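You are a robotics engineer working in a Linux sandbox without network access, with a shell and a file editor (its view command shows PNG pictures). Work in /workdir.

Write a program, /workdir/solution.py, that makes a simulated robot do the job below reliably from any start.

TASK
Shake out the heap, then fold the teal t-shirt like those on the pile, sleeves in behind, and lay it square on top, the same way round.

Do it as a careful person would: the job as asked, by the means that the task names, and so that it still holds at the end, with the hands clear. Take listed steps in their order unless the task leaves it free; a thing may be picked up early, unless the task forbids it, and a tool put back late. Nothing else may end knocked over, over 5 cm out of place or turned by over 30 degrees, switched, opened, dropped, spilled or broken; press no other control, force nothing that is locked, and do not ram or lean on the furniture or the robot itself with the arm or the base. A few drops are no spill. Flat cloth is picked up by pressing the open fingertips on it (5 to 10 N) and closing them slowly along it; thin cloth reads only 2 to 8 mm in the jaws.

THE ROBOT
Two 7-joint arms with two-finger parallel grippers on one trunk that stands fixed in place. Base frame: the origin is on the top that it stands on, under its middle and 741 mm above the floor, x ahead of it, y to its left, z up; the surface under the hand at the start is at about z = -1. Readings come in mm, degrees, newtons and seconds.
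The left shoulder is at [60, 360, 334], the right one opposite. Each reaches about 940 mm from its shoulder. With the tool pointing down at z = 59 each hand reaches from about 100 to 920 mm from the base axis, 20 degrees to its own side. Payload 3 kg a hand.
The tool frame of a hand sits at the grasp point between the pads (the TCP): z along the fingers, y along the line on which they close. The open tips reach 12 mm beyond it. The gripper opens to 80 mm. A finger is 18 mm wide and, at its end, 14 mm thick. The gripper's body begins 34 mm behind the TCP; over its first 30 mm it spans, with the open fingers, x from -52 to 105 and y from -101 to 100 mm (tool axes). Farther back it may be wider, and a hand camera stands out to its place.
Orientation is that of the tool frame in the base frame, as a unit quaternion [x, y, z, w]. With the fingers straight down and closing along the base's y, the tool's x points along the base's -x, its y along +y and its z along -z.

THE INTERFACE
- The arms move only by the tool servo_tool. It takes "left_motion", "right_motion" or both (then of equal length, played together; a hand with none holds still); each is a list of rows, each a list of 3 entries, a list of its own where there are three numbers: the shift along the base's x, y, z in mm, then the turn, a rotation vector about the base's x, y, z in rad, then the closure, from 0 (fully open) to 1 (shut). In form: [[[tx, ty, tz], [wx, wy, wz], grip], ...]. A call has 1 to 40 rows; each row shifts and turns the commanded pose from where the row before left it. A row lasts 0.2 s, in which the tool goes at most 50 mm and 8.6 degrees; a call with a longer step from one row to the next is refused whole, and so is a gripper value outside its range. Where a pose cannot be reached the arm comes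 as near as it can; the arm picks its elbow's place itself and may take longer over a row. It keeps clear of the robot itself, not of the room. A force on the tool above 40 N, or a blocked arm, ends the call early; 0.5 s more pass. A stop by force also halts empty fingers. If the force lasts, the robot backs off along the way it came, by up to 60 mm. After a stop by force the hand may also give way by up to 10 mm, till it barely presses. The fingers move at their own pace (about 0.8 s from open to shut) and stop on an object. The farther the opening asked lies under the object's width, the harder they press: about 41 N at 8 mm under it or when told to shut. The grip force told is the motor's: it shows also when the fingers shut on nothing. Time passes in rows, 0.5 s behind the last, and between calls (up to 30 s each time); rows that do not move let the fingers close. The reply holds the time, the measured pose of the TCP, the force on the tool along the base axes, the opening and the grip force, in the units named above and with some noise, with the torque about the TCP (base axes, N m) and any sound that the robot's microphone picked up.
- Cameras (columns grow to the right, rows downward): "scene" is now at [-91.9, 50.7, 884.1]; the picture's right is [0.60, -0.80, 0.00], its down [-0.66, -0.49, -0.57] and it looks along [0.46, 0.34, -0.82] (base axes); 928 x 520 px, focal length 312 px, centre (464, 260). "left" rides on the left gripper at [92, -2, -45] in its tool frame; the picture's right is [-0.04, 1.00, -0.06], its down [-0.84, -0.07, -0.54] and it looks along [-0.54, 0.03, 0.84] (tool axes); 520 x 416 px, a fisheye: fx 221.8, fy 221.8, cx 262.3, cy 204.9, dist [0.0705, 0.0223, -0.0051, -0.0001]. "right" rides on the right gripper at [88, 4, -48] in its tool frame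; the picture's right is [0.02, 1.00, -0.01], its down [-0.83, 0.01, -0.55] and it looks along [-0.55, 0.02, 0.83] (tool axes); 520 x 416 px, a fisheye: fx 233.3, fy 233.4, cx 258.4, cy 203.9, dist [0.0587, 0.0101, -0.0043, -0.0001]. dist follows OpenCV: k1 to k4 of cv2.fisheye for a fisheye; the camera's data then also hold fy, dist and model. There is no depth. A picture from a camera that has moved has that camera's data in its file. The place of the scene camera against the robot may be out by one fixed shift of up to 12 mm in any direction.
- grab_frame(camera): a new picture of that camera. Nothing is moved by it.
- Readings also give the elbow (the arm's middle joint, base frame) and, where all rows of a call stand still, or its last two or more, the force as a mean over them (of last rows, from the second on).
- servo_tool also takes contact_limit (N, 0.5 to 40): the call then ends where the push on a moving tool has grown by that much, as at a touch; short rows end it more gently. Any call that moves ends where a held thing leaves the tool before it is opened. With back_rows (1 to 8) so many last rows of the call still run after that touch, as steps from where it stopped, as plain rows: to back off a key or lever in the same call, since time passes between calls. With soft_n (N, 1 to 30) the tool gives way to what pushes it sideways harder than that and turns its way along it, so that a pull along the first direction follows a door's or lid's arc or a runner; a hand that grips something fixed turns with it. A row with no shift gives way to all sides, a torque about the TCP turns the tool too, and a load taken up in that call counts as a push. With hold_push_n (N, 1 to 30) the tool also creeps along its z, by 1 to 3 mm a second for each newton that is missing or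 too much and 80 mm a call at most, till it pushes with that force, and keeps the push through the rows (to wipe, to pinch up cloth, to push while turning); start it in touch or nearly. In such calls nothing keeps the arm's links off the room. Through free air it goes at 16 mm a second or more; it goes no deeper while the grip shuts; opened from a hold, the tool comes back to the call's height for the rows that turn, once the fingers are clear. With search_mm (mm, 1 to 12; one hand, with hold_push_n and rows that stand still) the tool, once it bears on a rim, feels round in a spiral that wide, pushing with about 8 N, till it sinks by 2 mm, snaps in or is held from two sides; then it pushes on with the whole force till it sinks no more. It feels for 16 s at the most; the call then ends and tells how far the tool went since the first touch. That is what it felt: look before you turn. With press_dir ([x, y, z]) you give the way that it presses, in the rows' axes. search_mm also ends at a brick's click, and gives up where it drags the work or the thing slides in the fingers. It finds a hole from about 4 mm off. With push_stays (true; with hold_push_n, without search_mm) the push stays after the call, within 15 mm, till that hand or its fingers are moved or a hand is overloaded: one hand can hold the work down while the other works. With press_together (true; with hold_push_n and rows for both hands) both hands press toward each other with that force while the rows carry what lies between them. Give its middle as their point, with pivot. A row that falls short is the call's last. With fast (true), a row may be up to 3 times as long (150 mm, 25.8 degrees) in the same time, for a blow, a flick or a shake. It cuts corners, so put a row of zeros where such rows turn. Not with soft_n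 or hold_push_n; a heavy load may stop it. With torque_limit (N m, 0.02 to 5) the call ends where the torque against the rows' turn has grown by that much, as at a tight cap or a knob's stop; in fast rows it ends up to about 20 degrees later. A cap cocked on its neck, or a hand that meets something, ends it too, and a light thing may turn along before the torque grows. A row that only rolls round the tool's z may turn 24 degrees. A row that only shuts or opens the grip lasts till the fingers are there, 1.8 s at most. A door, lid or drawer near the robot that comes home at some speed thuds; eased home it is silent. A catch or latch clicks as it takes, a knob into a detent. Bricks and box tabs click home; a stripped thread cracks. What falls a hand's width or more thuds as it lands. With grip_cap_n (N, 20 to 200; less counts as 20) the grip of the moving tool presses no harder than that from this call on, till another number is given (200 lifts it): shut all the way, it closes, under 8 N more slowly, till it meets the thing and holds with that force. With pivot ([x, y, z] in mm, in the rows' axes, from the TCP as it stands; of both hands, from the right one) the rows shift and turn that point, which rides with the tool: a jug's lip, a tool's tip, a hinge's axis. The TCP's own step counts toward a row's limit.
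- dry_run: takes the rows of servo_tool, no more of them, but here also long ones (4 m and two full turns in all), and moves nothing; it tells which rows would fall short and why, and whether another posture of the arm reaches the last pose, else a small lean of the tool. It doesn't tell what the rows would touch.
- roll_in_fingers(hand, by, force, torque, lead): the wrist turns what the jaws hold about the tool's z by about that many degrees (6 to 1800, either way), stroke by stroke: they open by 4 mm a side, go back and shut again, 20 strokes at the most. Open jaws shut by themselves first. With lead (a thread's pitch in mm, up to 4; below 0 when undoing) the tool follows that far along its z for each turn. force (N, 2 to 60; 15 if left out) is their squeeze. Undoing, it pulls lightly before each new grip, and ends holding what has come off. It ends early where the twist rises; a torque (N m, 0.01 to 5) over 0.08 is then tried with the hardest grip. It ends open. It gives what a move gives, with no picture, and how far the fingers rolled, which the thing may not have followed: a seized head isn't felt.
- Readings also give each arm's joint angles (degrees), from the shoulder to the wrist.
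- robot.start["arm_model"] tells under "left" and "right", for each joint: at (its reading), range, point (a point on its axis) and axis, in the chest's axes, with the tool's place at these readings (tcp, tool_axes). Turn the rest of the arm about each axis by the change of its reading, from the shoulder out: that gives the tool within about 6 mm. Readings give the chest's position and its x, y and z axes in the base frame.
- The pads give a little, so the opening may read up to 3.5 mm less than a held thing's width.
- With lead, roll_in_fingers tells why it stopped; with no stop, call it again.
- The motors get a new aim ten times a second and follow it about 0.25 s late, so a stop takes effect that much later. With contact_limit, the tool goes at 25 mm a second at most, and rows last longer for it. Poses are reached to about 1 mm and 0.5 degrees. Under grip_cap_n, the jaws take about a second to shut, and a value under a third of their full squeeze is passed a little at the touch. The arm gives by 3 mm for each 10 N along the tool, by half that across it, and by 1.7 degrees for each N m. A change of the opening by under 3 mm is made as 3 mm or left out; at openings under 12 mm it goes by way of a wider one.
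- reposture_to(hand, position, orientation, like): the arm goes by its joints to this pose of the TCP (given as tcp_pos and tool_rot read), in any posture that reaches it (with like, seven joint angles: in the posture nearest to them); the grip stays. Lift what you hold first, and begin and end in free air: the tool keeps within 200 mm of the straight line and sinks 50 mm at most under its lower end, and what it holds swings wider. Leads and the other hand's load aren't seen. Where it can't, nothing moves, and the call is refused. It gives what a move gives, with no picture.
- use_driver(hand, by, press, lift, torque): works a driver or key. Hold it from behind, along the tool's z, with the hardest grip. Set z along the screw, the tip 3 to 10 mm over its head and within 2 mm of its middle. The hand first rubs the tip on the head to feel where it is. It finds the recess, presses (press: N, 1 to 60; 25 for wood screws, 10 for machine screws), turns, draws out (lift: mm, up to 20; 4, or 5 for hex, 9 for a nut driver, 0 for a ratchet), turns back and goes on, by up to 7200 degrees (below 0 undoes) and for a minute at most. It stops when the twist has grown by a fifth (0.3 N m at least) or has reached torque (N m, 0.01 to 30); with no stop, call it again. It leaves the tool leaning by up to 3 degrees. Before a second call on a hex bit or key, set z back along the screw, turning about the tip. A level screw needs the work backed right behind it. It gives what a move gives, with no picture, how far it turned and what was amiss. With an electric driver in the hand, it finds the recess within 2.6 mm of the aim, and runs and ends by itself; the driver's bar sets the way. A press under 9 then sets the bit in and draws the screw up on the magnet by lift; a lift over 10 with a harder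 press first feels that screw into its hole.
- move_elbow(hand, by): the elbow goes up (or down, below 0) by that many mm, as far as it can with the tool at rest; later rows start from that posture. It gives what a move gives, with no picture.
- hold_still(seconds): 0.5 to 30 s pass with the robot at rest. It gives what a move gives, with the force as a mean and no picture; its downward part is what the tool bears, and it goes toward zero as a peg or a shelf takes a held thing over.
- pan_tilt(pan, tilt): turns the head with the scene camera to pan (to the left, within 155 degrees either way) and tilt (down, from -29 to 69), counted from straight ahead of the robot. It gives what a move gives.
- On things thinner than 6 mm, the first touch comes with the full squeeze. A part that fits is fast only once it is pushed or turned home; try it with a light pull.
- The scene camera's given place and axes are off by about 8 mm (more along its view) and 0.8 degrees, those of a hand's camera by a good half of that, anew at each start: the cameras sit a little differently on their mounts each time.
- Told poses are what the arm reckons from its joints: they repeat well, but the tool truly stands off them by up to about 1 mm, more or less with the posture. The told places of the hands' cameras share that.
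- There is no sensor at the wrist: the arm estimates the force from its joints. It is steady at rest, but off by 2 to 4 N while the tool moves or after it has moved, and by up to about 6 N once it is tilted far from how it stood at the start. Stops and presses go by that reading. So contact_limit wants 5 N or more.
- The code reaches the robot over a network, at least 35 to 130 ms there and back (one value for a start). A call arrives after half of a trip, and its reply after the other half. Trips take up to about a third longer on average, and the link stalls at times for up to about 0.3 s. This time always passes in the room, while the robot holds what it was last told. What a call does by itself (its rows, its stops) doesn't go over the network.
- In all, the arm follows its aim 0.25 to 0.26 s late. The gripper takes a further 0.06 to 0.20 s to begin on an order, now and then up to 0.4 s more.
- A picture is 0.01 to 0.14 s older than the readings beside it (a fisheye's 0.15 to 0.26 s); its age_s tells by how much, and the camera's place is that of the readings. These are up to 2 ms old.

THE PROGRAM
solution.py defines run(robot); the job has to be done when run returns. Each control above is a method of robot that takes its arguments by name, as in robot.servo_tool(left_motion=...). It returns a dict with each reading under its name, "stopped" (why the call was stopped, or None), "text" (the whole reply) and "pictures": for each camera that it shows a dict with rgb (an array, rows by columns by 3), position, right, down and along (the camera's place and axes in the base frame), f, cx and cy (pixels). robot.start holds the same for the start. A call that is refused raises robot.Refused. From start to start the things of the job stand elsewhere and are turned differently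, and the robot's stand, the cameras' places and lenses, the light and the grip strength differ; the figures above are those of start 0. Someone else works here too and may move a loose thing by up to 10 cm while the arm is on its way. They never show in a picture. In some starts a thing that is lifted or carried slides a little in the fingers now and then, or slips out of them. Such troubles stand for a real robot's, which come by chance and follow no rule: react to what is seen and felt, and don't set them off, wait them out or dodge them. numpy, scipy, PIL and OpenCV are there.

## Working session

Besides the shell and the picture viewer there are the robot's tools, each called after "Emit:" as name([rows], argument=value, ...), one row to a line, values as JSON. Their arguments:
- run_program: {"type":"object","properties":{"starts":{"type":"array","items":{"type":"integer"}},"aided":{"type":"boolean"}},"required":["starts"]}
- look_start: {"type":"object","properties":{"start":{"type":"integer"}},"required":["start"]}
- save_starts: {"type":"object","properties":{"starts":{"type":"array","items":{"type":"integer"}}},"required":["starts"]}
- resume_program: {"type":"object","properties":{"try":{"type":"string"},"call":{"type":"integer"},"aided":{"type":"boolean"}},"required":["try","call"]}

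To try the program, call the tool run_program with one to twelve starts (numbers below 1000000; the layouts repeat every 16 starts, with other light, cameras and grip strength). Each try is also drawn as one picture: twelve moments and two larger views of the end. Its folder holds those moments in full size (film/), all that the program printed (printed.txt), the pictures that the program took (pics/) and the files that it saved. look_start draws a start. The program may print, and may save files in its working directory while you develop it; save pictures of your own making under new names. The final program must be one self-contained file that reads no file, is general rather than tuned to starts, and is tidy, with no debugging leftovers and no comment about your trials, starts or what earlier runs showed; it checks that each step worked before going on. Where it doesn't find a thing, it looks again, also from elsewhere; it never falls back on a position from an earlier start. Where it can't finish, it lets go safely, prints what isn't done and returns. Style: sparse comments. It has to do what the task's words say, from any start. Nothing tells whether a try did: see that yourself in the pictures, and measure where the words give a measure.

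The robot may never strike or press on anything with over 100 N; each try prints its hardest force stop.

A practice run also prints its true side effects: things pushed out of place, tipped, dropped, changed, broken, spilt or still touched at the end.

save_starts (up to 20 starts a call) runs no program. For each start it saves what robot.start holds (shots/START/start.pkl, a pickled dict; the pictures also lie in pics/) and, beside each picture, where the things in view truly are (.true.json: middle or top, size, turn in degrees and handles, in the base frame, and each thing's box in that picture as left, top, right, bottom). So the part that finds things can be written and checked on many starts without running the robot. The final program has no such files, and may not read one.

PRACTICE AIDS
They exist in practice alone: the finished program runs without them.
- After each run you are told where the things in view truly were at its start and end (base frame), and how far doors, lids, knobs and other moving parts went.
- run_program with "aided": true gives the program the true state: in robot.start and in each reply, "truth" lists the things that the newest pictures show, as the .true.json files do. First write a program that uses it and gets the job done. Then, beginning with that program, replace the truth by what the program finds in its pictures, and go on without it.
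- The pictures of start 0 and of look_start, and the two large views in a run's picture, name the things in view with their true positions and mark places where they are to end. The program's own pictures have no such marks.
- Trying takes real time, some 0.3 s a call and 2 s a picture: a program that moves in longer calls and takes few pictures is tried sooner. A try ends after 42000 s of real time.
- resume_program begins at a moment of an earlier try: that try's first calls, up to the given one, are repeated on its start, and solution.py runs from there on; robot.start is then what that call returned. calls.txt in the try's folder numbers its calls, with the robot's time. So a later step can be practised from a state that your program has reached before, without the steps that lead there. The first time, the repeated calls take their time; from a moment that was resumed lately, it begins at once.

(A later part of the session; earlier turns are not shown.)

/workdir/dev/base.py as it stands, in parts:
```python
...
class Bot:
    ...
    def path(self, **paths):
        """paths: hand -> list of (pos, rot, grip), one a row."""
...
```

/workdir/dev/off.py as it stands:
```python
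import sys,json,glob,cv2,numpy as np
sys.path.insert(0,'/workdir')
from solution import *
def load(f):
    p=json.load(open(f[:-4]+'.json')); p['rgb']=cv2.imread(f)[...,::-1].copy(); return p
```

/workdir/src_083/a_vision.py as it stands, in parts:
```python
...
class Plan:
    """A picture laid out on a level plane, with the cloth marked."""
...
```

View /tmp/a.png

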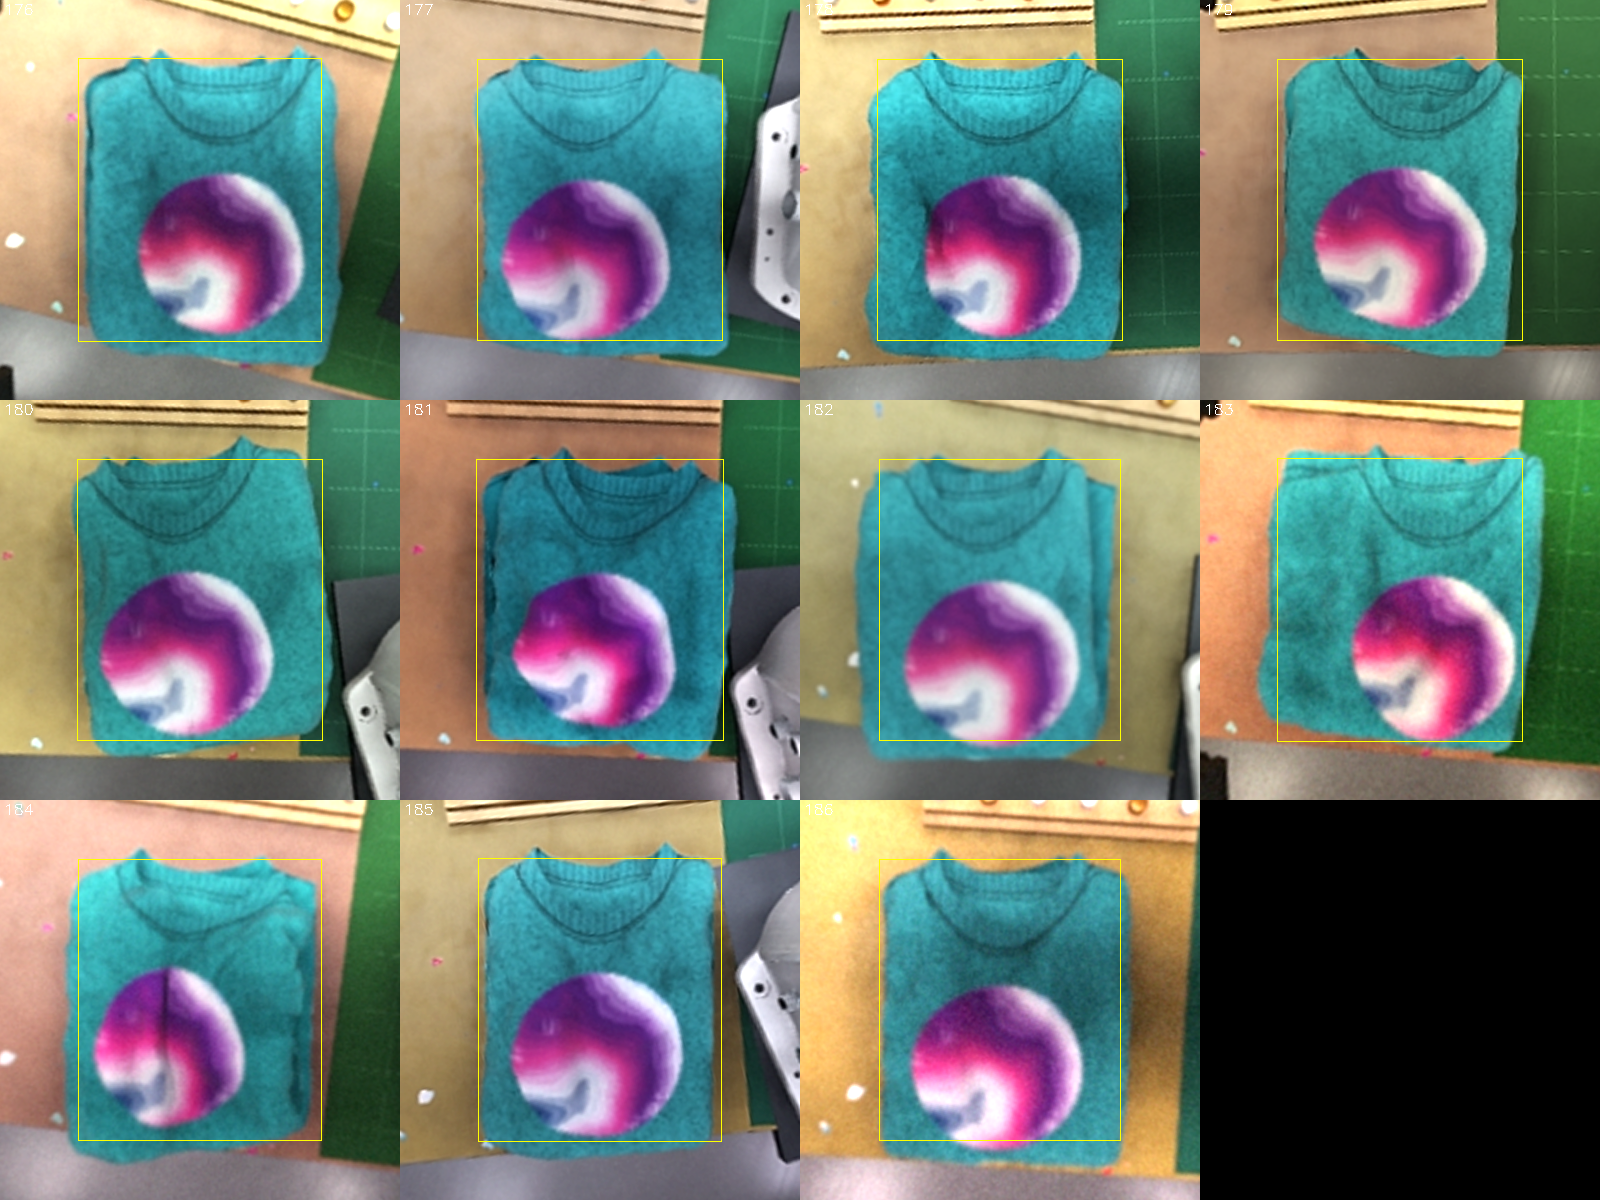

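```bash
cd /workdir && grep -v "^VAR" runs/088_start187/log.txt | grep -v "^left_\|^  File\|^    " | cut -c1-260 | sed -n 14,52p; grep -n "" runs/088_start187/calls.txt | sed -n 40,50p | cut -c1-300
```

```text
   piletruth corners (-241,686,4)(-208,551,3)(-7,578,8)(-52,758,8) top 11
  .travel<look t=27/23 l[-152, 697, 240] g80.1 f[1, 0, -1] q[-84, -2, -38, 133, -1, 77, 1] 
straighten left [-84.4, -2.2, -37.6, 132.6, -1.1, 77.2, 1.0] [-104.1, -1.8, -18.0, 132.5, -0.6, 77.3, 0.4]
   truth corners (228,503,-5)(412,373,0)(444,458,-7)(246,557,-5) top 102 own (262,454,-7)(330,479,-7)(409,393,-8)(267,539,-8) neck (424,475,-4) open 0.20
   piletruth corners (-247,673,21)(-208,539,20)(-7,575,26)(-60,754,28) top 31
   piletruth corners (-241,686,4)(-208,551,3)(-7,578,8)(-52,758,8) top 11
error -1.0
pile [-43.4, 3.0] [-127.3, 642.5] 16.5 211.0 182.6 35.0
  .travel<park t=34/29 l[353, 422, 320] g80.1 f[0, 2, -1] q[-38, -50, 24, 160, 20, 69, -18] 
straighten left [-38.5, -50.5, 24.5, 160.1, 20.1, 69.0, -17.7] [-11.8, -46.3, -0.1, 160.9, -0.3, 65.3, 0.4]
  .travel<look t=38/32 r[417, 50, 346] g80.1 f[1, 2, 1] q[33, 8, 11, 104, 14, 84, 41] 
   truth corners (228,503,-5)(412,373,0)(444,458,-7)(246,557,-5) top 102 own (262,454,-7)(330,479,-7)(409,393,-8)(267,539,-8) neck (424,475,-4) open 0.20
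work [500.0, 136.0]
  .travel<park t=43/37 r[350, -438, 321] g80.1 f[0, 2, 2] q[1, -48, -15, 161, -13, 67, 11] 
  .travel<look t=45/38 l[408, 545, 252] g80.1 f[-1, -1, -1] q[-20, -11, -8, 141, -1, 66, 1] 
   truth corners (228,503,-5)(412,373,0)(444,458,-7)(246,557,-5) top 102 own (262,454,-7)(330,479,-7)(409,393,-8)(267,539,-8) neck (424,475,-4) open 0.20
corners [264.8, 544.8] [412.7, 399.4]
  .travel<take_corners t=48/41 l[290, 568, 312] g80.1 f[2, 0, -1] q[-31, -44, -11, 160, -8, 64, 8] 
off_wall 50 25.4
off_wall 50 30.9
  .travel<take_corners t=54/45 r[412, 399, 159] g44.1 f[0, 2, 0] q[55, 58, 14, 63, -1, 41, -29] 
   truth corners (228,503,-5)(412,373,0)(444,458,-7)(246,557,-5) top 102 own (262,454,-7)(330,479,-7)(409,393,-8)(267,539,-8) neck (424,475,-4) open 0.20
check 81.0 0.0
  .pinch<take_corners t=64/168 r[413, 400, 10] g3.1 f[1, 2, -1] q[57, 76, 13, 51, -2, 34, -31] 
  .take_corners<free_hem t=66/203 r[410, 338, 52] g3.1 f[-1, 1, 2] q[41, 67, 29, 66, -2, 48, -81] 
  .travel<pinch t=68/240 l[265, 545, 158] g44.1 f[0, -1, -2] q[-22, -22, -19, 168, -19, 48, -24] 
  .pinch<take_corners t=78/478 l[265, 544, 10] g6.6 f[0, -2, 2] q[-23, 16, -18, 167, -22, 7, -18] 
  .rise<hang t=79/510 l[264, 545, 180] g6.3 f[2, 0, -4] q[-23, -27, -18, 168, -19, 52, -24] r[410, 339, 222] g3.1 f[-1, 2, 3] q[38, 52, 33, 67, -1, 60, -76] 
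  .hang<shake_out t=84/583 l[377, 264, 421] g6.3 f[-1, 0, -3] q[0, -43, 13, 143, 9, 79, 13] r[403, -15, 421] g2.8 f[-2, 4, 0] q[24, -14, 19, 120, 5, 73, 36] 
  .draw_taut<hang t=87/645 l[371, 322, 421] g6.3 f[1, -1, -1] q[-2, -46, 7, 146, 5, 80, 7] r[410, -74, 421] g2.8 f[1, 3, 1] q[22, -20, 15, 126, 6, 74, 29] STOP stopped in row 14 (left hand): the force on the tool changed by as much as was asked; the 
taut 199.0
  .draw_taut<hang t=88/659 l[373, 308, 421] g5.9 f[0, 0, -1] q[-2, -45, 8, 145, 6, 80, 9] r[409, -57, 422] g2.8 f[0, 0, 1] q[22, -18, 16, 124, 6, 74, 31] 
  .draw_taut<hang t=89/691 l[371, 328, 421] g0.0 f[0, 1, -1] q[-3, -46, 6, 146, 5, 80, 6] r[410, -76, 422] g2.8 f[-1, 0, 1] q[22, -20, 15, 126, 6, 74, 29] STOP stopped in row 6 (right hand): the force on the tool changed by as much as was asked; the 
SETBACK the cloth slipped out of the fingers Traceback (most recent call last):
<run_path>.Setback: the cloth slipped out of the fingers

  .rise<trail t=90/709 r[411, -76, 480] g2.8 f[0, 1, -1] q[22, -20, 14, 118, 5, 82, 29] 
  .travel<trail t=92/740 r[376, 64, 472] g2.8 f[0, 2, 0] q[31, -6, 21, 105, 2, 81, -1] 
  .trail<let_go t=94/780 r[364, 186, 197] g2.8 f[0, 0, 1] q[39, 24, 24, 109, -12, 49, 9] 
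40:40 87.6 s servo_tool
41:41 89.4 s servo_tool
42:42 90.3 s servo_tool
43:43 92.2 s servo_tool
44:44 94.5 s servo_tool
45:45 95.9 s servo_tool
46:46 96.6 s servo_tool
47:47 98.0 s servo_tool
48:48 98.7 s servo_tool
49:49 100.5 s servo_tool
50:50 103.4 s servo_tool
```

View /workdir/runs/088_start187/film.png

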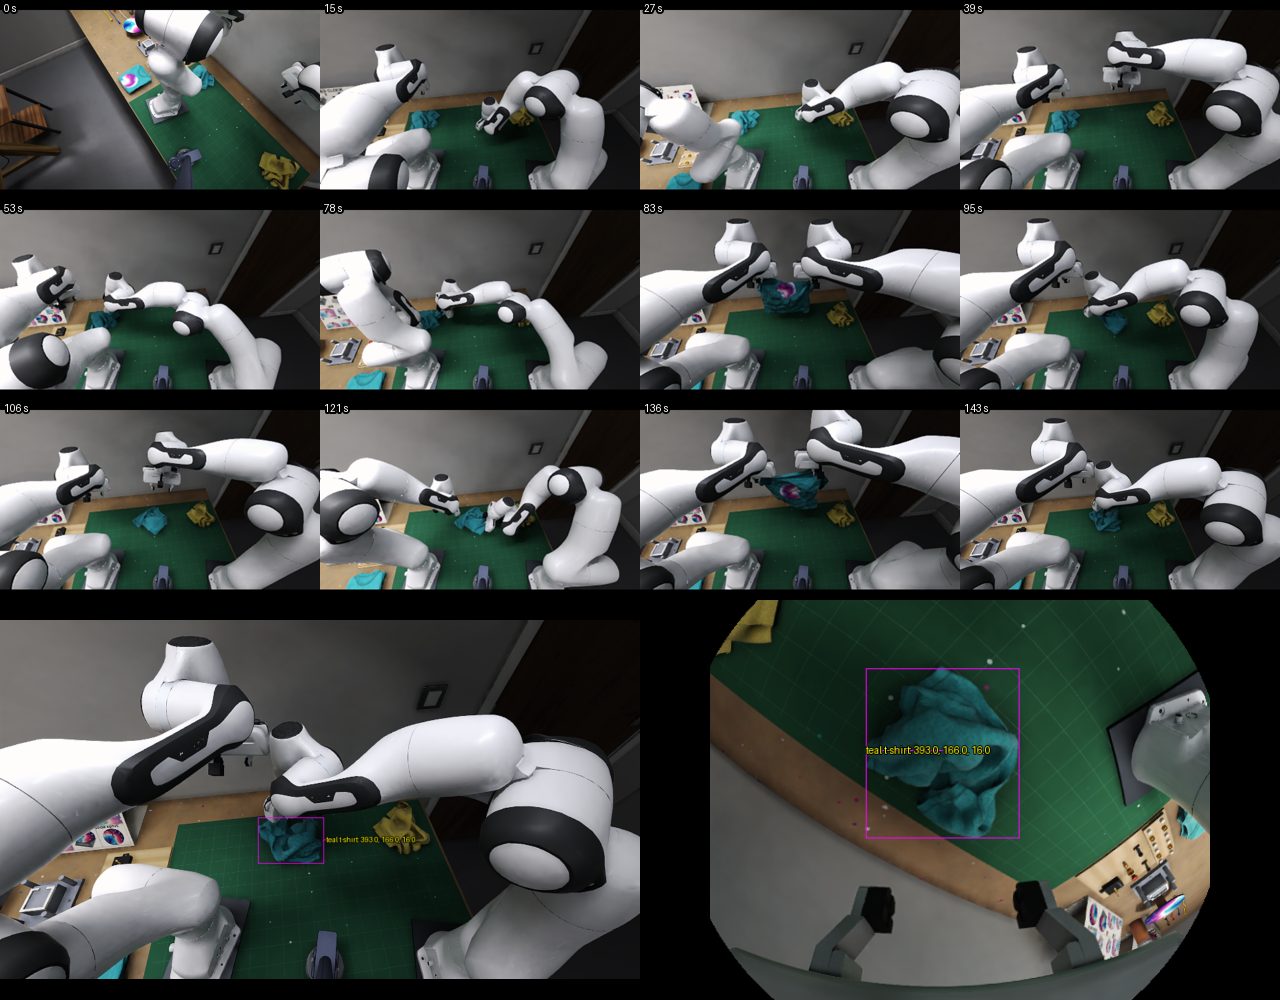

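```bash
cd /workdir && python3 dev/r.py 07,08 2>/dev/null | grep -o "neck\[[0-9,-]*\] jaws[0-9]* c1=[0-9]*" ; for d in runs/07* runs/08*; do [ -f $d/log.txt ] && grep -H "^jaws" -A12 $d/log.txt | grep "jaws\|crease" | tr '\n' ' ' | cut -c1-160 | grep . ; done; echo; cat runs/0[5-8]*/log.txt | grep "\.pinch<" | grep -o " g[01]\.[0-9] " | sort | uniq -c; ls runs/088_start185/pics
```

```text
neck[224,-8] jaws84 c1=80
neck[226,-5] jaws124 c1=86
neck[215,7] jaws86 c1=85
neck[218,5] jaws94 c1=64
neck[211,0] jaws2 c1=78
neck[216,-1] jaws0 c1=79
neck[219,-7] jaws117 c1=50
runs/078_start102/log.txt:jaws 84.7 
runs/078_start119/log.txt:jaws 124.0 
runs/078_start122/log.txt:jaws 86.9 
runs/078_start124/log.txt:jaws 94.9 
runs/078_start125/log.txt:jaws 2.3 
runs/078_start127/log.txt:jaws 0.0 
runs/078_start132/log.txt:jaws 117.9 
runs/082_start148/log.txt:jaws 90.5 
runs/082_start157/log.txt:jaws 49.2 
runs/088_start183/log.txt:jaws 93.9 

     21  g0.0 
      1  g0.9 
      1  g1.0 
      1  g1.4 
      2  g1.5 
      3  g1.6 
      3  g1.7 
      9  g1.8 
      6  g1.9 
000_left.json
000_left.png
000_right.json
000_right.png
000_scene.json
000_scene.png
006_right.json
006_right.png
015_left.json
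015_left.png
019_left.json
019_left.png
022_left.json
022_left.png
029_right.json
029_right.png
034_left.json
034_left.png
039_right.json
039_right.png
063_right.json
063_right.png
074_scene.json
074_scene.png
078_left.json
078_left.png
080_right.json
080_right.png
091_right.json
091_right.png
106_left.json
106_left.png
109_left.json
109_left.png
115_right.json
115_right.png
128_right.json
128_right.png
141_left.json
141_left.png
144_left.json
144_left.png
153_left.json
153_left.png
156_left.json
156_left.png
165_left.json
165_left.png
168_left.json
168_left.png
```

```bash
cd /workdir && python3 - <<'E'
import cv2,numpy as np
d='runs/088_start185/pics/'
L=['000_left','022_left','034_left','039_right','063_right','078_left','106_left','141_left']
ims=[cv2.imread(d+l+'.png') for l in L]
for im,l in zip(ims,L): cv2.putText(im,l,(5,15),0,.5,(255,255,255))
cv2.imwrite('/tmp/a.png',np.vstack([np.hstack(ims[:4]),np.hstack(ims[4:])]))
E
python3 dev/r.py 082 | grep "jaws"; grep -v "^VAR\|truth" runs/088_start185/log.txt | sed -n 14,36p | cut -c1-200
```

```text
    chk84/0 taut211 taut212 slv[248,224] neck[222,-8] jaws90 c1=86[125,232] pk222x172
    chk98/0 taut166 taut200 taut198 slv[232,236] neck[216,0] jaws49 c1=77[104,240] pk216x170
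straighten left [-37.8, -50.7, 23.4, 159.0, 18.8, 70.3, -17.3] [-12.3, -47.2, 0.4, 160.0, 0.2, 66.8, -0.3]
  .travel<look t=35/40 r[416, 50, 354] g79.9 f[-1, -1, -2] q[31, 8, 14, 104, 13, 85, 41] 
work [500.0, 35.0]
off_wall 50 9.1
off_wall 50 0.9
  .travel<park t=40/47 r[350, -437, 329] g79.9 f[0, 0, -2] q[0, -48, -14, 160, -11, 68, 10] 
  .travel<look t=43/52 l[522, 212, 261] g79.9 f[1, 2, 0] q[3, 3, 15, 123, -1, 70, 0] 
corners [414.3, 320.6] [467.8, 121.9]
  .travel<take_corners t=47/58 l[363, 424, 320] g79.9 f[2, 1, -1] q[-12, -44, 0, 160, 0, 64, 0] 
off_wall 50 19.6
off_wall 50 31.5
off_wall 50 12.0
  .travel<take_corners t=51/65 r[468, 121, 165] g43.9 f[1, 0, -1] q[42, 26, 8, 109, -5, 46, -7] 
check 100.0 0.0
  .pinch<take_corners t=61/186 r[468, 122, 16] g2.9 f[0, -1, 0] q[43, 43, 6, 106, -8, 31, -5] 
  .take_corners<free_hem t=63/223 r[475, 98, 61] g2.9 f[1, 0, -2] q[4, 44, 40, 119, -10, 16, -63] 
  .travel<pinch t=65/257 l[414, 321, 165] g43.9 f[1, 1, 0] q[5, -14, 2, 164, 1, 31, -24] 
  .pinch<take_corners t=75/529 l[416, 320, 18] g7.6 f[1, 1, 6] q[6, 19, 0, 160, -1, 0, -23] 
  .rise<hang t=77/566 l[415, 320, 186] g6.8 f[2, 1, -1] q[6, -18, 0, 163, 0, 34, -24] r[474, 97, 230] g2.9 f[0, 0, -2] q[-12, 26, 58, 121, 0, 33, -64] 
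  .hang<shake_out t=80/659 l[399, 182, 431] g6.8 f[1, 2, 0] q[8, -33, 16, 135, 9, 78, 16] r[382, -97, 430] g2.9 f[1, 0, -1] q[-24, -44, 48, 129, 31, 85, 14] 
straighten right [-24.5, -44.2, 47.9, 128.8, 31.2, 84.8, 14.2] [37.8, -26.2, 1.3, 131.0, 0.3, 75.0, 42.1]
  .draw_taut<hang t=86/780 l[403, 249, 431] g7.2 f[1, -2, -2] q[5, -37, 10, 138, 6, 78, 8] r[377, -163, 430] g2.9 f[1, 2, -2] q[35, -34, -2, 137, -2, 77, 37] STOP stopped in row 16 (left hand): the fo
taut 206.7
```

View /tmp/a.png

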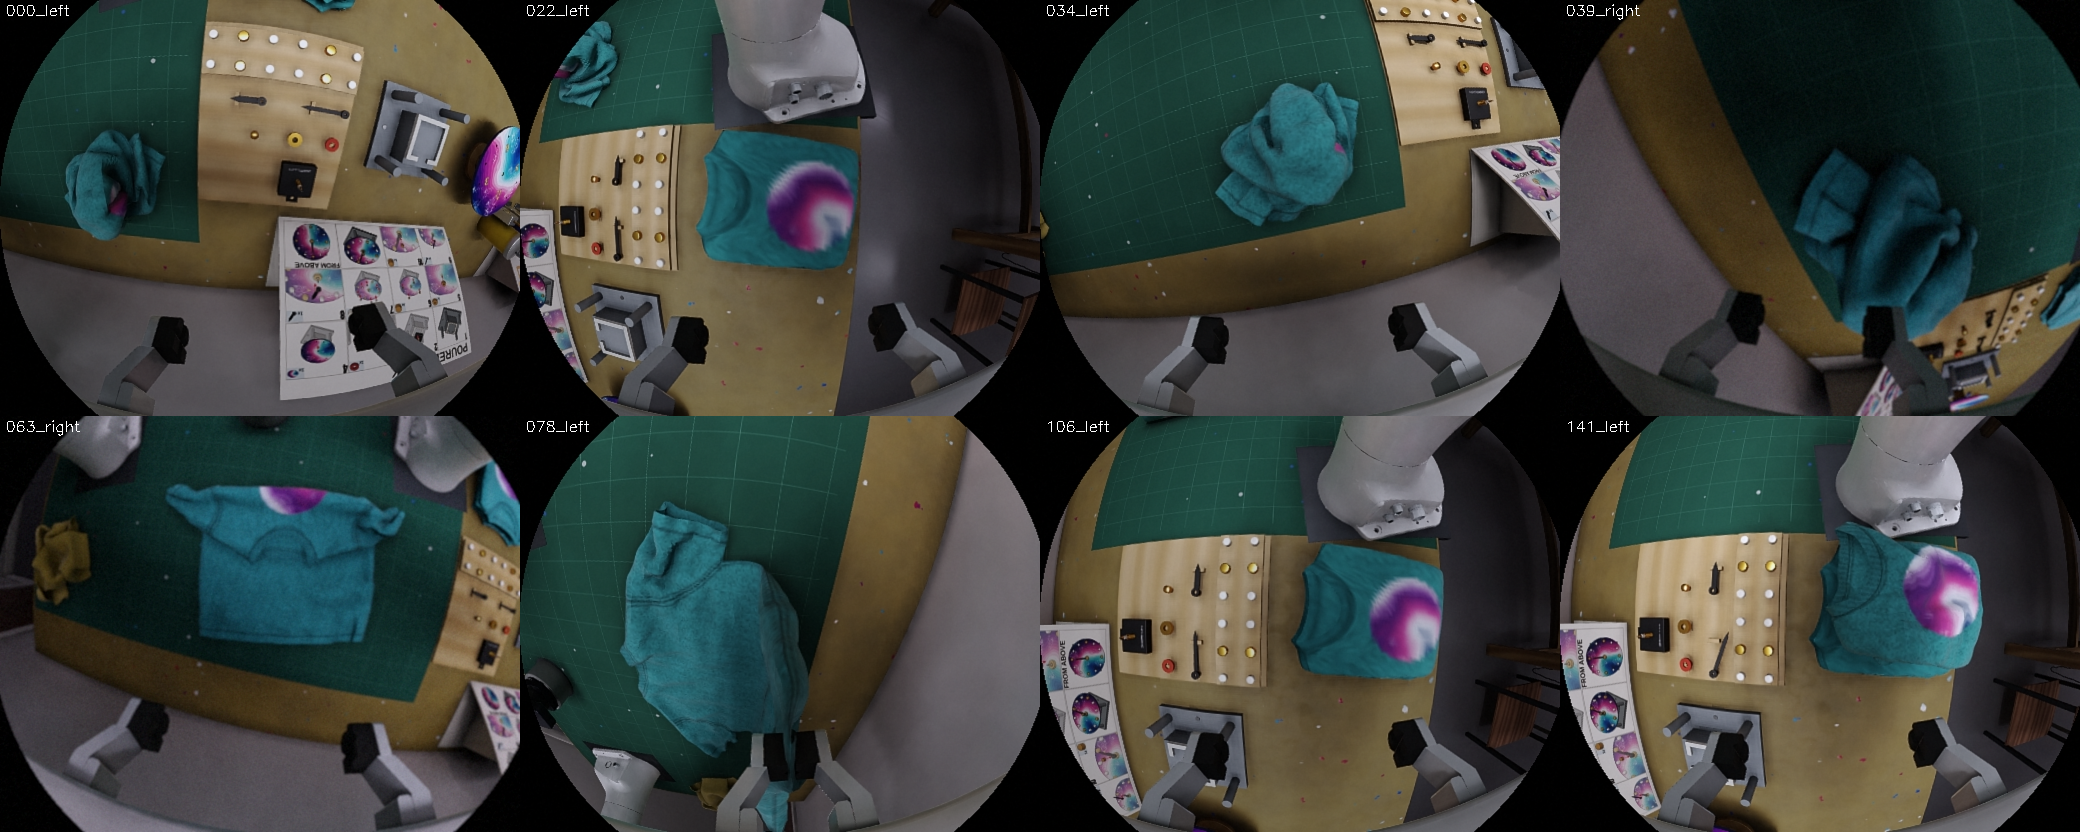

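```bash
cd /workdir && grep -v "^VAR\|piletruth" runs/088_start185/log.txt | sed -n '/^crease/,/^print/p' | cut -c1-230; for s in 176 177 178 179 180 181 182 183 184 186; do grep -v "^VAR\|piletruth" runs/088_start$s/log.txt | sed -n '/^packet/,/lay_on_pile<stack/p' | cut -c1-130 | tail -n +2; done
```

```text
crease 74.3 [105.1, 244.6]
off_wall 50 9.0
off_wall 50 0.8
  .travel<park t=195/1783 r[351, -438, 330] g79.9 f[1, 0, -2] q[-6, -47, -8, 159, -6, 67, 6] 
  .travel<pinch t=200/1789 l[343, -199, 114] g43.9 f[2, 1, 0] q[28, 38, 38, 108, -32, 45, -87] 
  .pinch<lay_over t=204/1835 l[339, -179, 16] g1.8 f[1, 0, -2] q[31, 46, 31, 110, -40, 34, -82] 
  .lay_over<fold_second_side t=206/1888 l[358, 34, 60] g1.8 f[0, 0, -1] q[0, 23, 40, 145, -42, 23, -119] 
  .fold_second_side<run t=208/1928 l[359, 30, 27] g1.8 f[2, 0, 0] q[16, 30, 32, 134, -46, 43, -99] 
  .fold_second_side<run t=211/2012 l[363, 75, 20] g79.9 f[0, 2, 0] q[2, 28, 27, 148, -55, 7, -104] 
  .fold_second_side<run t=216/2142 l[362, 75, 24] g10.1 f[1, 1, 3] q[1, 28, 28, 148, -54, 8, -105] 
  .travel<look t=220/2256 r[428, -156, 324] g79.9 f[0, 0, -2] q[14, -9, 11, 128, 11, 82, 21] 
   truth corners (111,-61,7)(88,86,16)(-114,93,14)(-107,-63,13) top 57 own (81,-55,26)(74,75,17)(13,-20,12)(5,51,14) neck (100,-6,3) open 0.24
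  .travel<park t=224/2394 r[350, -438, 330] g79.9 f[2, -1, -1] q[-7, -47, -8, 160, -6, 67, 5] 
packet 220.2 180.7
  .stack<run t=226/2488 l[354, -15, 281] g9.7 f[1, -1, -1] q[-4, -4, 58, 128, -6, 66, -128] 
  .travel<lay_on_pile t=232/2661 l[95, 661, 292] g9.4 f[1, 1, -1] q[-79, -44, -5, 164, -4, 60, -93] 
  .lay_on_pile<stack t=234/2747 l[48, 496, 203] g9.0 f[0, 0, -1] q[-79, -16, -6, 164, -8, 93, -93] 
  .lay_on_pile<stack t=238/2835 l[79, 595, 100] g9.0 f[-1, 0, -1] q[-76, 5, -6, 155, -4, 65, -93] 
  .lay_on_pile<stack t=239/2859 l[79, 595, 100] g40.0 f[-1, 0, -1] q[-76, 5, -6, 155, -4, 65, -93] 
   truth corners (-104,-89,48)(86,-115,46)(75,45,56)(-99,59,64) top 108 own (69,28,55)(73,-30,57)(27,60,55)(-12,-61,54) neck (90,-48,53) open 0.22
  .lay_on_pile<stack t=240/2874 l[112, 703, 183] g40.0 f[0, 0, -1] q[-74, 8, -6, 133, -2, 84, -93] 
  .travel<look t=244/2892 l[188, 624, 248] g79.9 f[-1, 1, -1] q[-79, -22, 10, 152, 11, 77, 10] 
   truth corners (-105,-90,47)(86,-114,49)(74,46,51)(-104,58,54) top 96 own (69,29,52)(73,-29,56)(29,61,53)(-13,-60,54) neck (89,-47,53) open 0.23
  .travel<look t=247/2896 l[77, 631, 247] g79.9 f[1, 0, -1] q[-88, -25, 2, 155, 1, 78, -1] 
   truth corners (-105,-90,47)(86,-114,49)(74,46,51)(-104,58,54) top 96 own (69,29,52)(73,-29,56)(29,61,53)(-13,-60,54) neck (89,-47,53) open 0.23
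error 0.0
print 6.6 -33.9 shown 88.0 over 23.1 top 53.0
  .stack<run t=229/2179 l[388, 69, 280] g9.4 f[0, 1, 1] q[12, -11, 32, 136, -5, 64, -132] 
off_wall 50 11.6
  .travel<lay_on_pile t=235/2341 l[-116, 708, 295] g9.2 f[1, -1, 0] q[-79, -31, -36, 150, -21, 58, -75] 
  .lay_on_pile<stack t=238/2418 l[-49, 552, 204] g9.2 f[1, -2, 2] q[-72, -3, -46, 148, -3, 95, -89] 
  .stack<run t=232/2571 l[362, -11, 276] g9.0 f[0, 1, 0] q[16, -2, 37, 127, -8, 67, -121] 
off_wall 50 12.7
  .travel<lay_on_pile t=238/2782 l[-61, 656, 291] g8.8 f[0, 0, 1] q[-82, -45, -30, 160, -24, 63, -79] 
  .lay_on_pile<stack t=241/2860 l[-26, 489, 201] g8.6 f[-3, 0, -1] q[-76, -16, -39, 160, -13, 94, -86] 
  .stack<run t=224/2074 l[354, 19, 280] g9.2 f[0, -1, 0] q[14, -8, 37, 133, -5, 65, -128] 
off_wall 50 16.4
  .travel<lay_on_pile t=230/2232 l[-19, 720, 294] g8.9 f[3, -2, 1] q[-70, -34, -31, 153, -20, 58, -90] 
  .lay_on_pile<stack t=232/2298 l[-32, 550, 205] g8.5 f[3, -1, 0] q[-68, -7, -35, 152, -15, 94, -95] 
  .stack<run t=216/2145 l[363, 14, 276] g11.5 f[-1, -2, 1] q[16, -6, 36, 131, -7, 65, -128] 
  .travel<lay_on_pile t=222/2327 l[132, 742, 292] g10.5 f[0, -1, 0] q[-55, -27, -24, 150, -13, 56, -74] 
  .lay_on_pile<stack t=225/2410 l[111, 572, 204] g9.9 f[0, 3, -1] q[-52, -4, -29, 149, 3, 94, -86] 
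  .stack<run t=225/2182 l[364, -4, 274] g10.5 f[1, 1, 0] q[-7, -5, 60, 129, -6, 65, -129] 
  .travel<lay_on_pile t=230/2336 l[172, 658, 285] g9.9 f[0, 1, 0] q[-74, -39, 5, 162, 4, 57, -80] 
  .lay_on_pile<stack t=233/2425 l[143, 489, 196] g9.6 f[-1, 1, 1] q[-71, -13, 0, 162, 10, 91, -84] 
  .stack<run t=226/2255 l[365, -17, 274] g9.9 f[-2, 0, 0] q[-2, -1, 56, 127, -10, 66, -126] 
  .travel<lay_on_pile t=231/2434 l[147, 640, 285] g9.3 f[-1, -1, 0] q[-73, -46, 1, 166, 0, 60, -78] 
  .lay_on_pile<stack t=234/2519 l[126, 470, 196] g9.1 f[1, -1, 1] q[-69, -17, -6, 166, 8, 91, -83] 
  .stack<run t=236/2464 l[356, -1, 275] g9.8 f[3, -2, -1] q[2, -5, 51, 130, -6, 66, -127] 
  .travel<lay_on_pile t=242/2635 l[102, 701, 287] g9.6 f[1, 0, 0] q[-75, -34, -8, 158, -6, 56, -73] 
  .lay_on_pile<stack t=245/2700 l[108, 530, 197] g9.4 f[0, 0, 0] q[-69, -9, -17, 157, 7, 91, -83] 
  .stack<run t=252/2302 l[396, 128, 277] g8.2 f[1, 0, -1] q[-13, -23, 50, 142, 7, 62, -148] 
  .travel<lay_on_pile t=257/2458 l[-29, 767, 289] g8.0 f[1, -2, 0] q[-94, -20, -8, 146, -3, 54, -89] 
  .lay_on_pile<stack t=260/2529 l[-2, 598, 200] g8.0 f[1, 0, -2] q[-92, 2, -11, 143, -2, 95, -91] 
  .stack<run t=231/2170 l[352, -15, 272] g13.3 f[-1, -1, -2] q[19, -2, 36, 128, -8, 65, -124] 
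  .travel<lay_on_pile t=237/2364 l[54, 730, 289] g12.1 f[0, -1, -2] q[-62, -32, -28, 153, -17, 57, -79] 
  .lay_on_pile<stack t=239/2454 l[40, 558, 199] g11.3 f[1, 0, 1] q[-58, -6, -35, 152, -5, 93, -89] 
  .stack<run t=237/2269 l[360, 16, 271] g8.4 f[1, 0, -1] q[16, -6, 35, 132, -6, 65, -123] 
off_wall 50 19.4
off_wall 50 78.4
off_wall 50 33.1
  .travel<lay_on_pile t=243/2454 l[-117, 743, 286] g8.4 f[0, 0, -2] q[-73, -24, -41, 145, -19, 55, -88] 
  .lay_on_pile<stack t=246/2527 l[-88, 573, 198] g8.4 f[-1, 2, -1] q[-70, 4, -45, 142, -10, 94, -100] 
```

View /workdir/runs/088_start185/film.png

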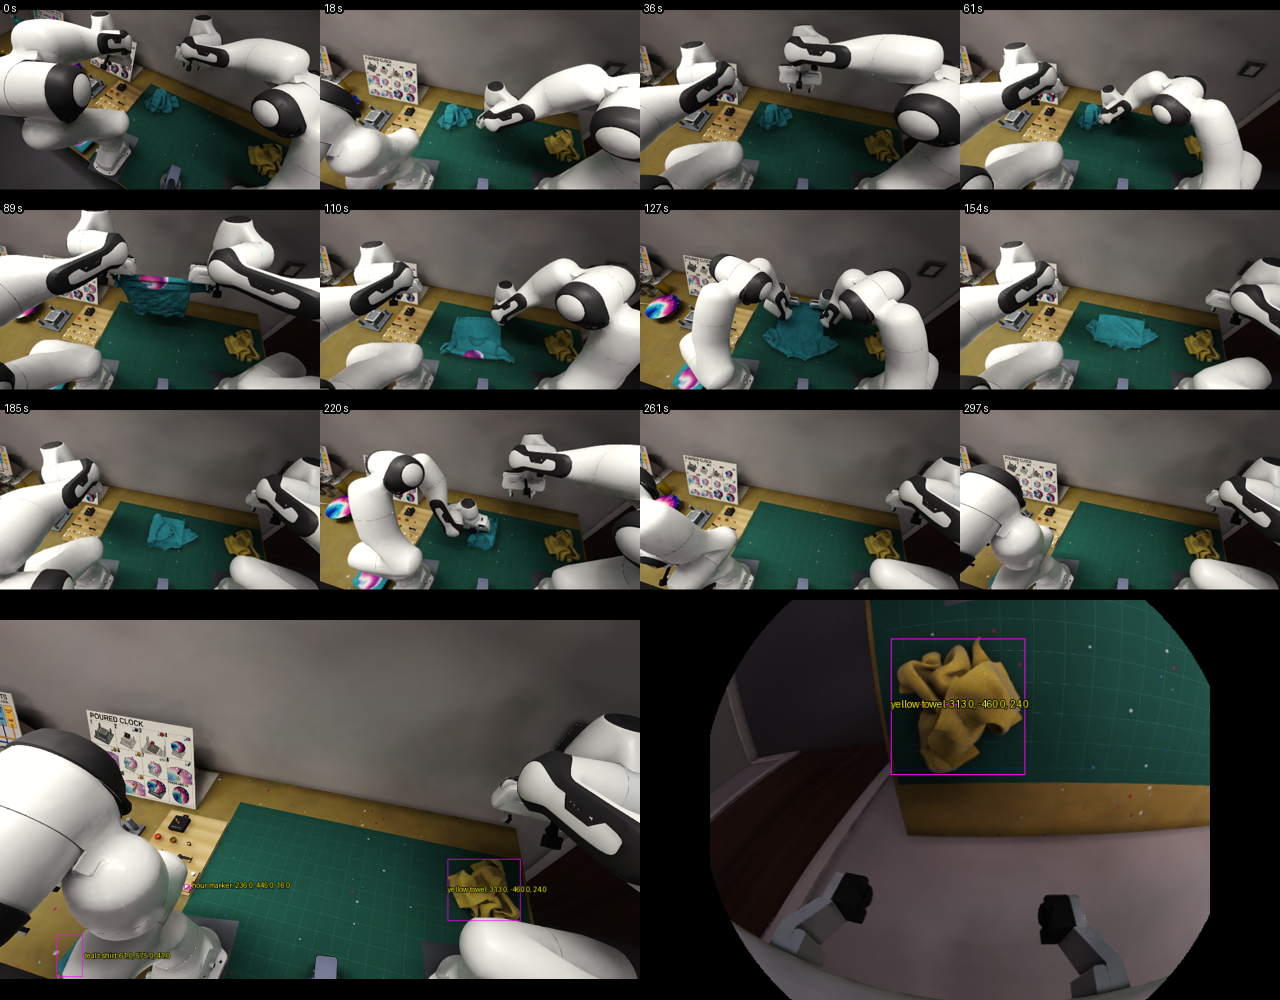

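```bash
cd /workdir && cat dev/seq.py; cat runs/083_start161/printed.txt; ls runs/083_start161/pics | grep png | tr '\n' ' '; python3 dev/seq.py 083_start161 90 900 7 270
```

```text
# seq.py RUNDIR from to cols width [all]: plan views of the right hand's pictures
import sys,os,re; sys.path.insert(0,'/workdir/dev')
from off import *
ims=[]; w=int(sys.argv[5])
for d in sys.argv[1].split(','):
  for f in sorted(glob.glob(f'/workdir/runs/{d}/pics/*_right.png')):
    n=int(os.path.basename(f).split('_')[0]); p=load(f)
    if not int(sys.argv[2])<=n<=int(sys.argv[3]) or (p['position'][2]<350 and len(sys.argv)<7): continue
    pl=Plan(p,8,(400,60),320)
    im=cv2.resize(pl.rgb[::-1,::-1,::-1],(w,w),interpolation=cv2.INTER_AREA)
    im=np.clip(im*np.clip(170/np.percentile(im[...,1],90),1,2.5),0,255).astype('u1')
    cv2.putText(im,d[-3:]+':%d'%n,(3,w-6),0,.45,(255,255,255),1); ims.append(im)
c=int(sys.argv[4])
while len(ims)%c: ims.append(ims[0]*0)
cv2.imwrite('/tmp/a.png',np.vstack([np.hstack(ims[i:i+c]) for i in range(0,len(ims),c)]))
Setback in folding the first side: the shirt is not where it was
Setback in shaking out and halving the shirt: the hem did not come free
Setback in shaking out and halving the shirt: the collar and sleeves did not lie flat
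Setback in shaking out and halving the shirt: the collar and sleeves did not lie flat
Setback in shaking out and halving the shirt: the collar and sleeves did not lie flat
Setback in shaking out and halving the shirt: the collar and sleeves did not lie flat
Setback in shaking out and halving the shirt: the collar and sleeves did not lie flat
Setback in shaking out and halving the shirt: the collar and sleeves did not lie flat
Setback in shaking out and halving the shirt: an arm fell short of its pose
Setback in shaking out and halving the shirt: an arm fell short of its pose
Not done: shaking out and halving the shirt, folding the first side, folding the second side, laying it on the pile, squaring it, smoothing it
000_left.png 000_right.png 000_scene.png 006_right.png 015_left.png 019_left.png 022_left.png 029_right.png 034_left.png 039_right.png 063_right.png 076_left.png 079_right.png 088_right.png 095_right.png 100_left.png 105_right.png 124_right.png 128_right.png 147_right.png 152_right.png 170_right.png 175_right.png 194_right.png 199_left.png 204_right.png 223_right.png 227_right.png 251_right.png 255_right.png 274_right.png 278_right.png 296_right.png 305_scene.png 311_left.png 313_right.png 320_scene.png 326_left.png 328_right.png 350_right.png 354_right.png 371_right.png 375_right.png 392_right.png 401_scene.png 407_left.png 409_right.png 416_scene.png 422_left.png 424_right.png 445_right.png 453_scene.png 459_left.png 461_right.png 468_scene.png 474_left.png 476_right.png 497_right.png 501_right.png 518_right.png 523_right.png 541_right.png 545_right.png 562_right.png 566_right.png 583_right.png 591_scene.png 597_left.png 599_right.png 606_scene.png 612_left.png 614_right.png 634_right.png 638_right.png 655_right.png 663_scene.png 669_left.png 671_right.png 678_scene.png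 684_left.png 686_right.png 705_right.png 709_right.png 727_right.png 731_right.png 747_right.png 752_right.png 769_right.png 773_right.png 791_right.png 795_left.png 804_scene.png 810_left.png 812_right.png 819_scene.png 825_left.png 827_right.png 847_right.png 851_right.png 868_right.png 879_right.png 
```

View /tmp/a.png

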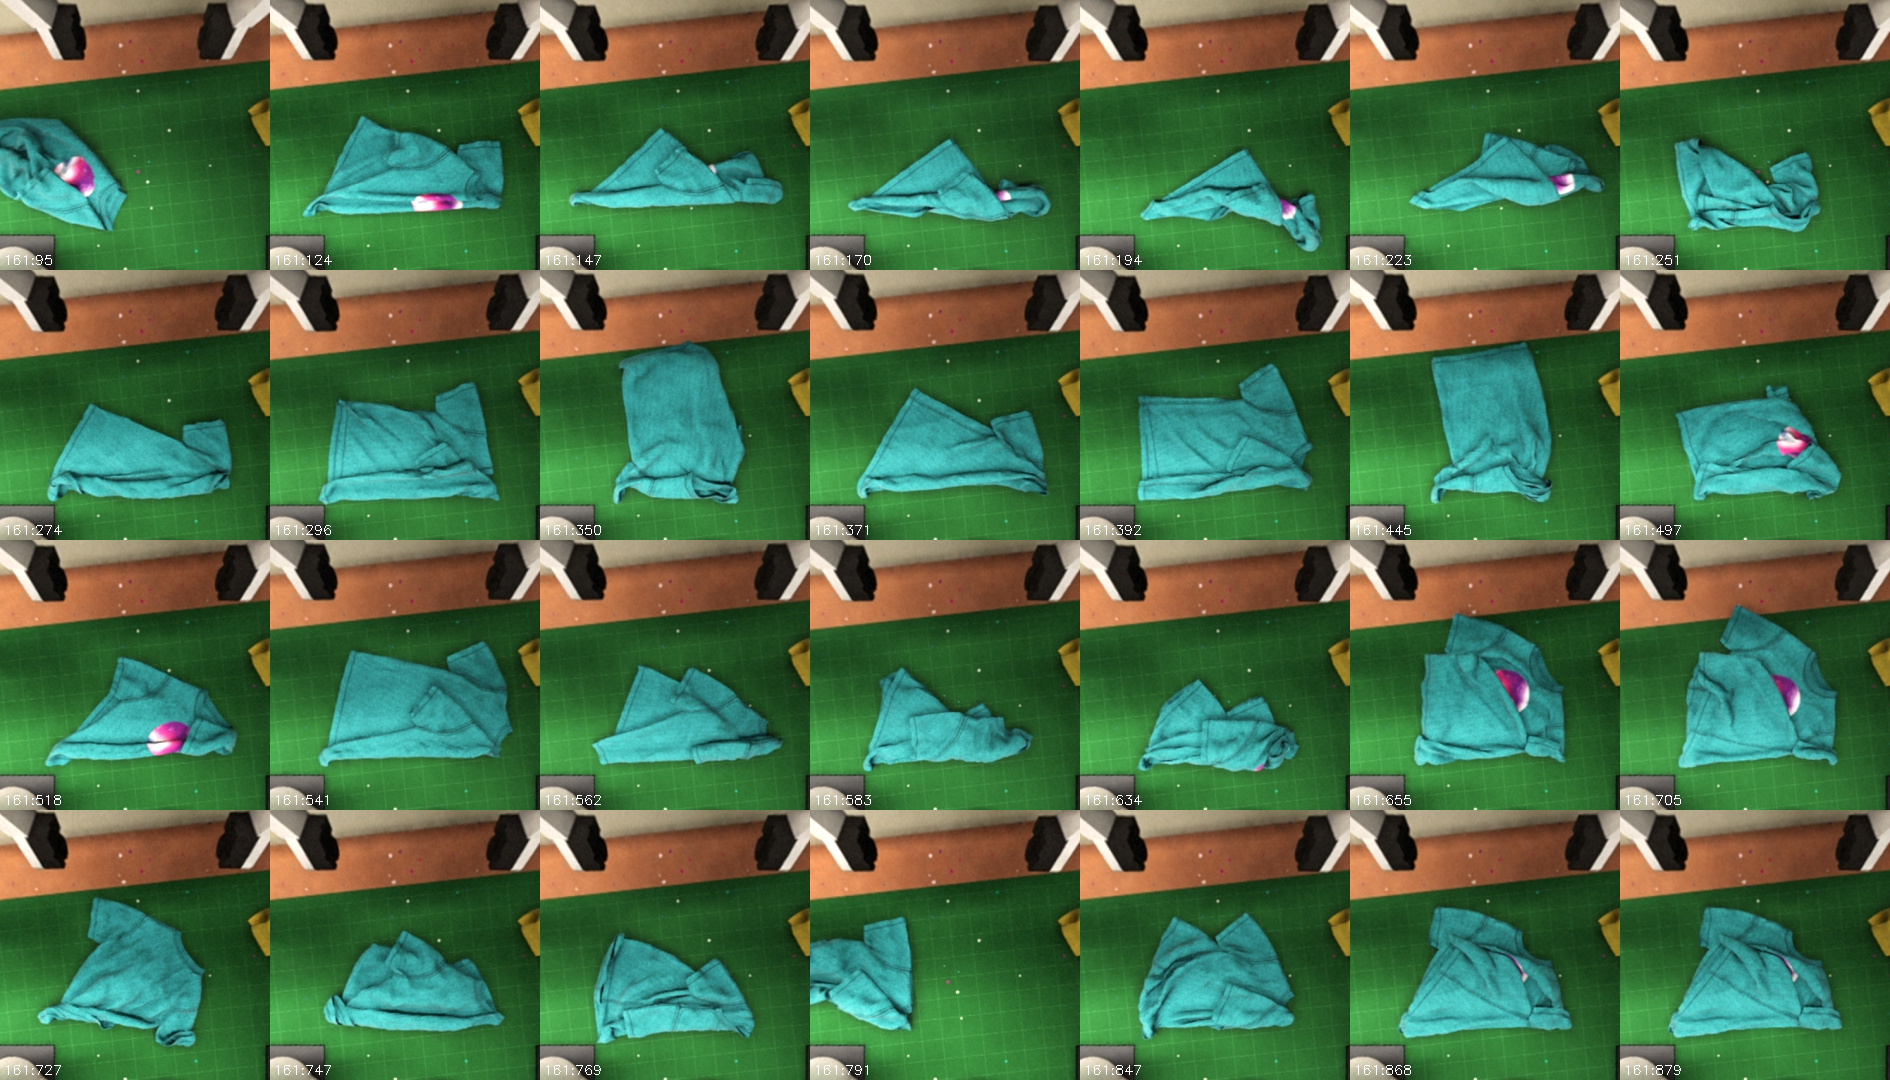

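```bash
cd /workdir && cat dev/off.py | head -30; python3 - <<'E'
import sys; sys.path.insert(0,'/workdir/dev')
from off import *
d='runs/083_start161/pics/'
rows=[]
for s,l,r in ((305,311,313),(320,326,328),(401,407,409),(416,422,424),(453,459,461),(468,474,476)):
    a=cv2.imread(d+f'{s}_scene.png')[60:360,280:580]
    ims=[a]
    for n,h in ((l,'left'),(r,'right')):
        pl=Plan(load(d+f'{n}_{h}.png'),4,(400,60),320)
        ims.append(cv2.resize(pl.rgb[::-1,::-1,::-1],(300,300),interpolation=cv2.INTER_AREA))
    im=np.clip(np.vstack(ims)*1.5,0,255).astype('u1'); cv2.putText(im,str(s),(3,14),0,.5,(255,255,255)); rows.append(im)
cv2.imwrite('/tmp/a.png',np.hstack(rows))
E
```

```text
import sys,json,glob,cv2,numpy as np
sys.path.insert(0,'/workdir')
from solution import *
def load(f):
    p=json.load(open(f[:-4]+'.json')); p['rgb']=cv2.imread(f)[...,::-1].copy(); return p
```

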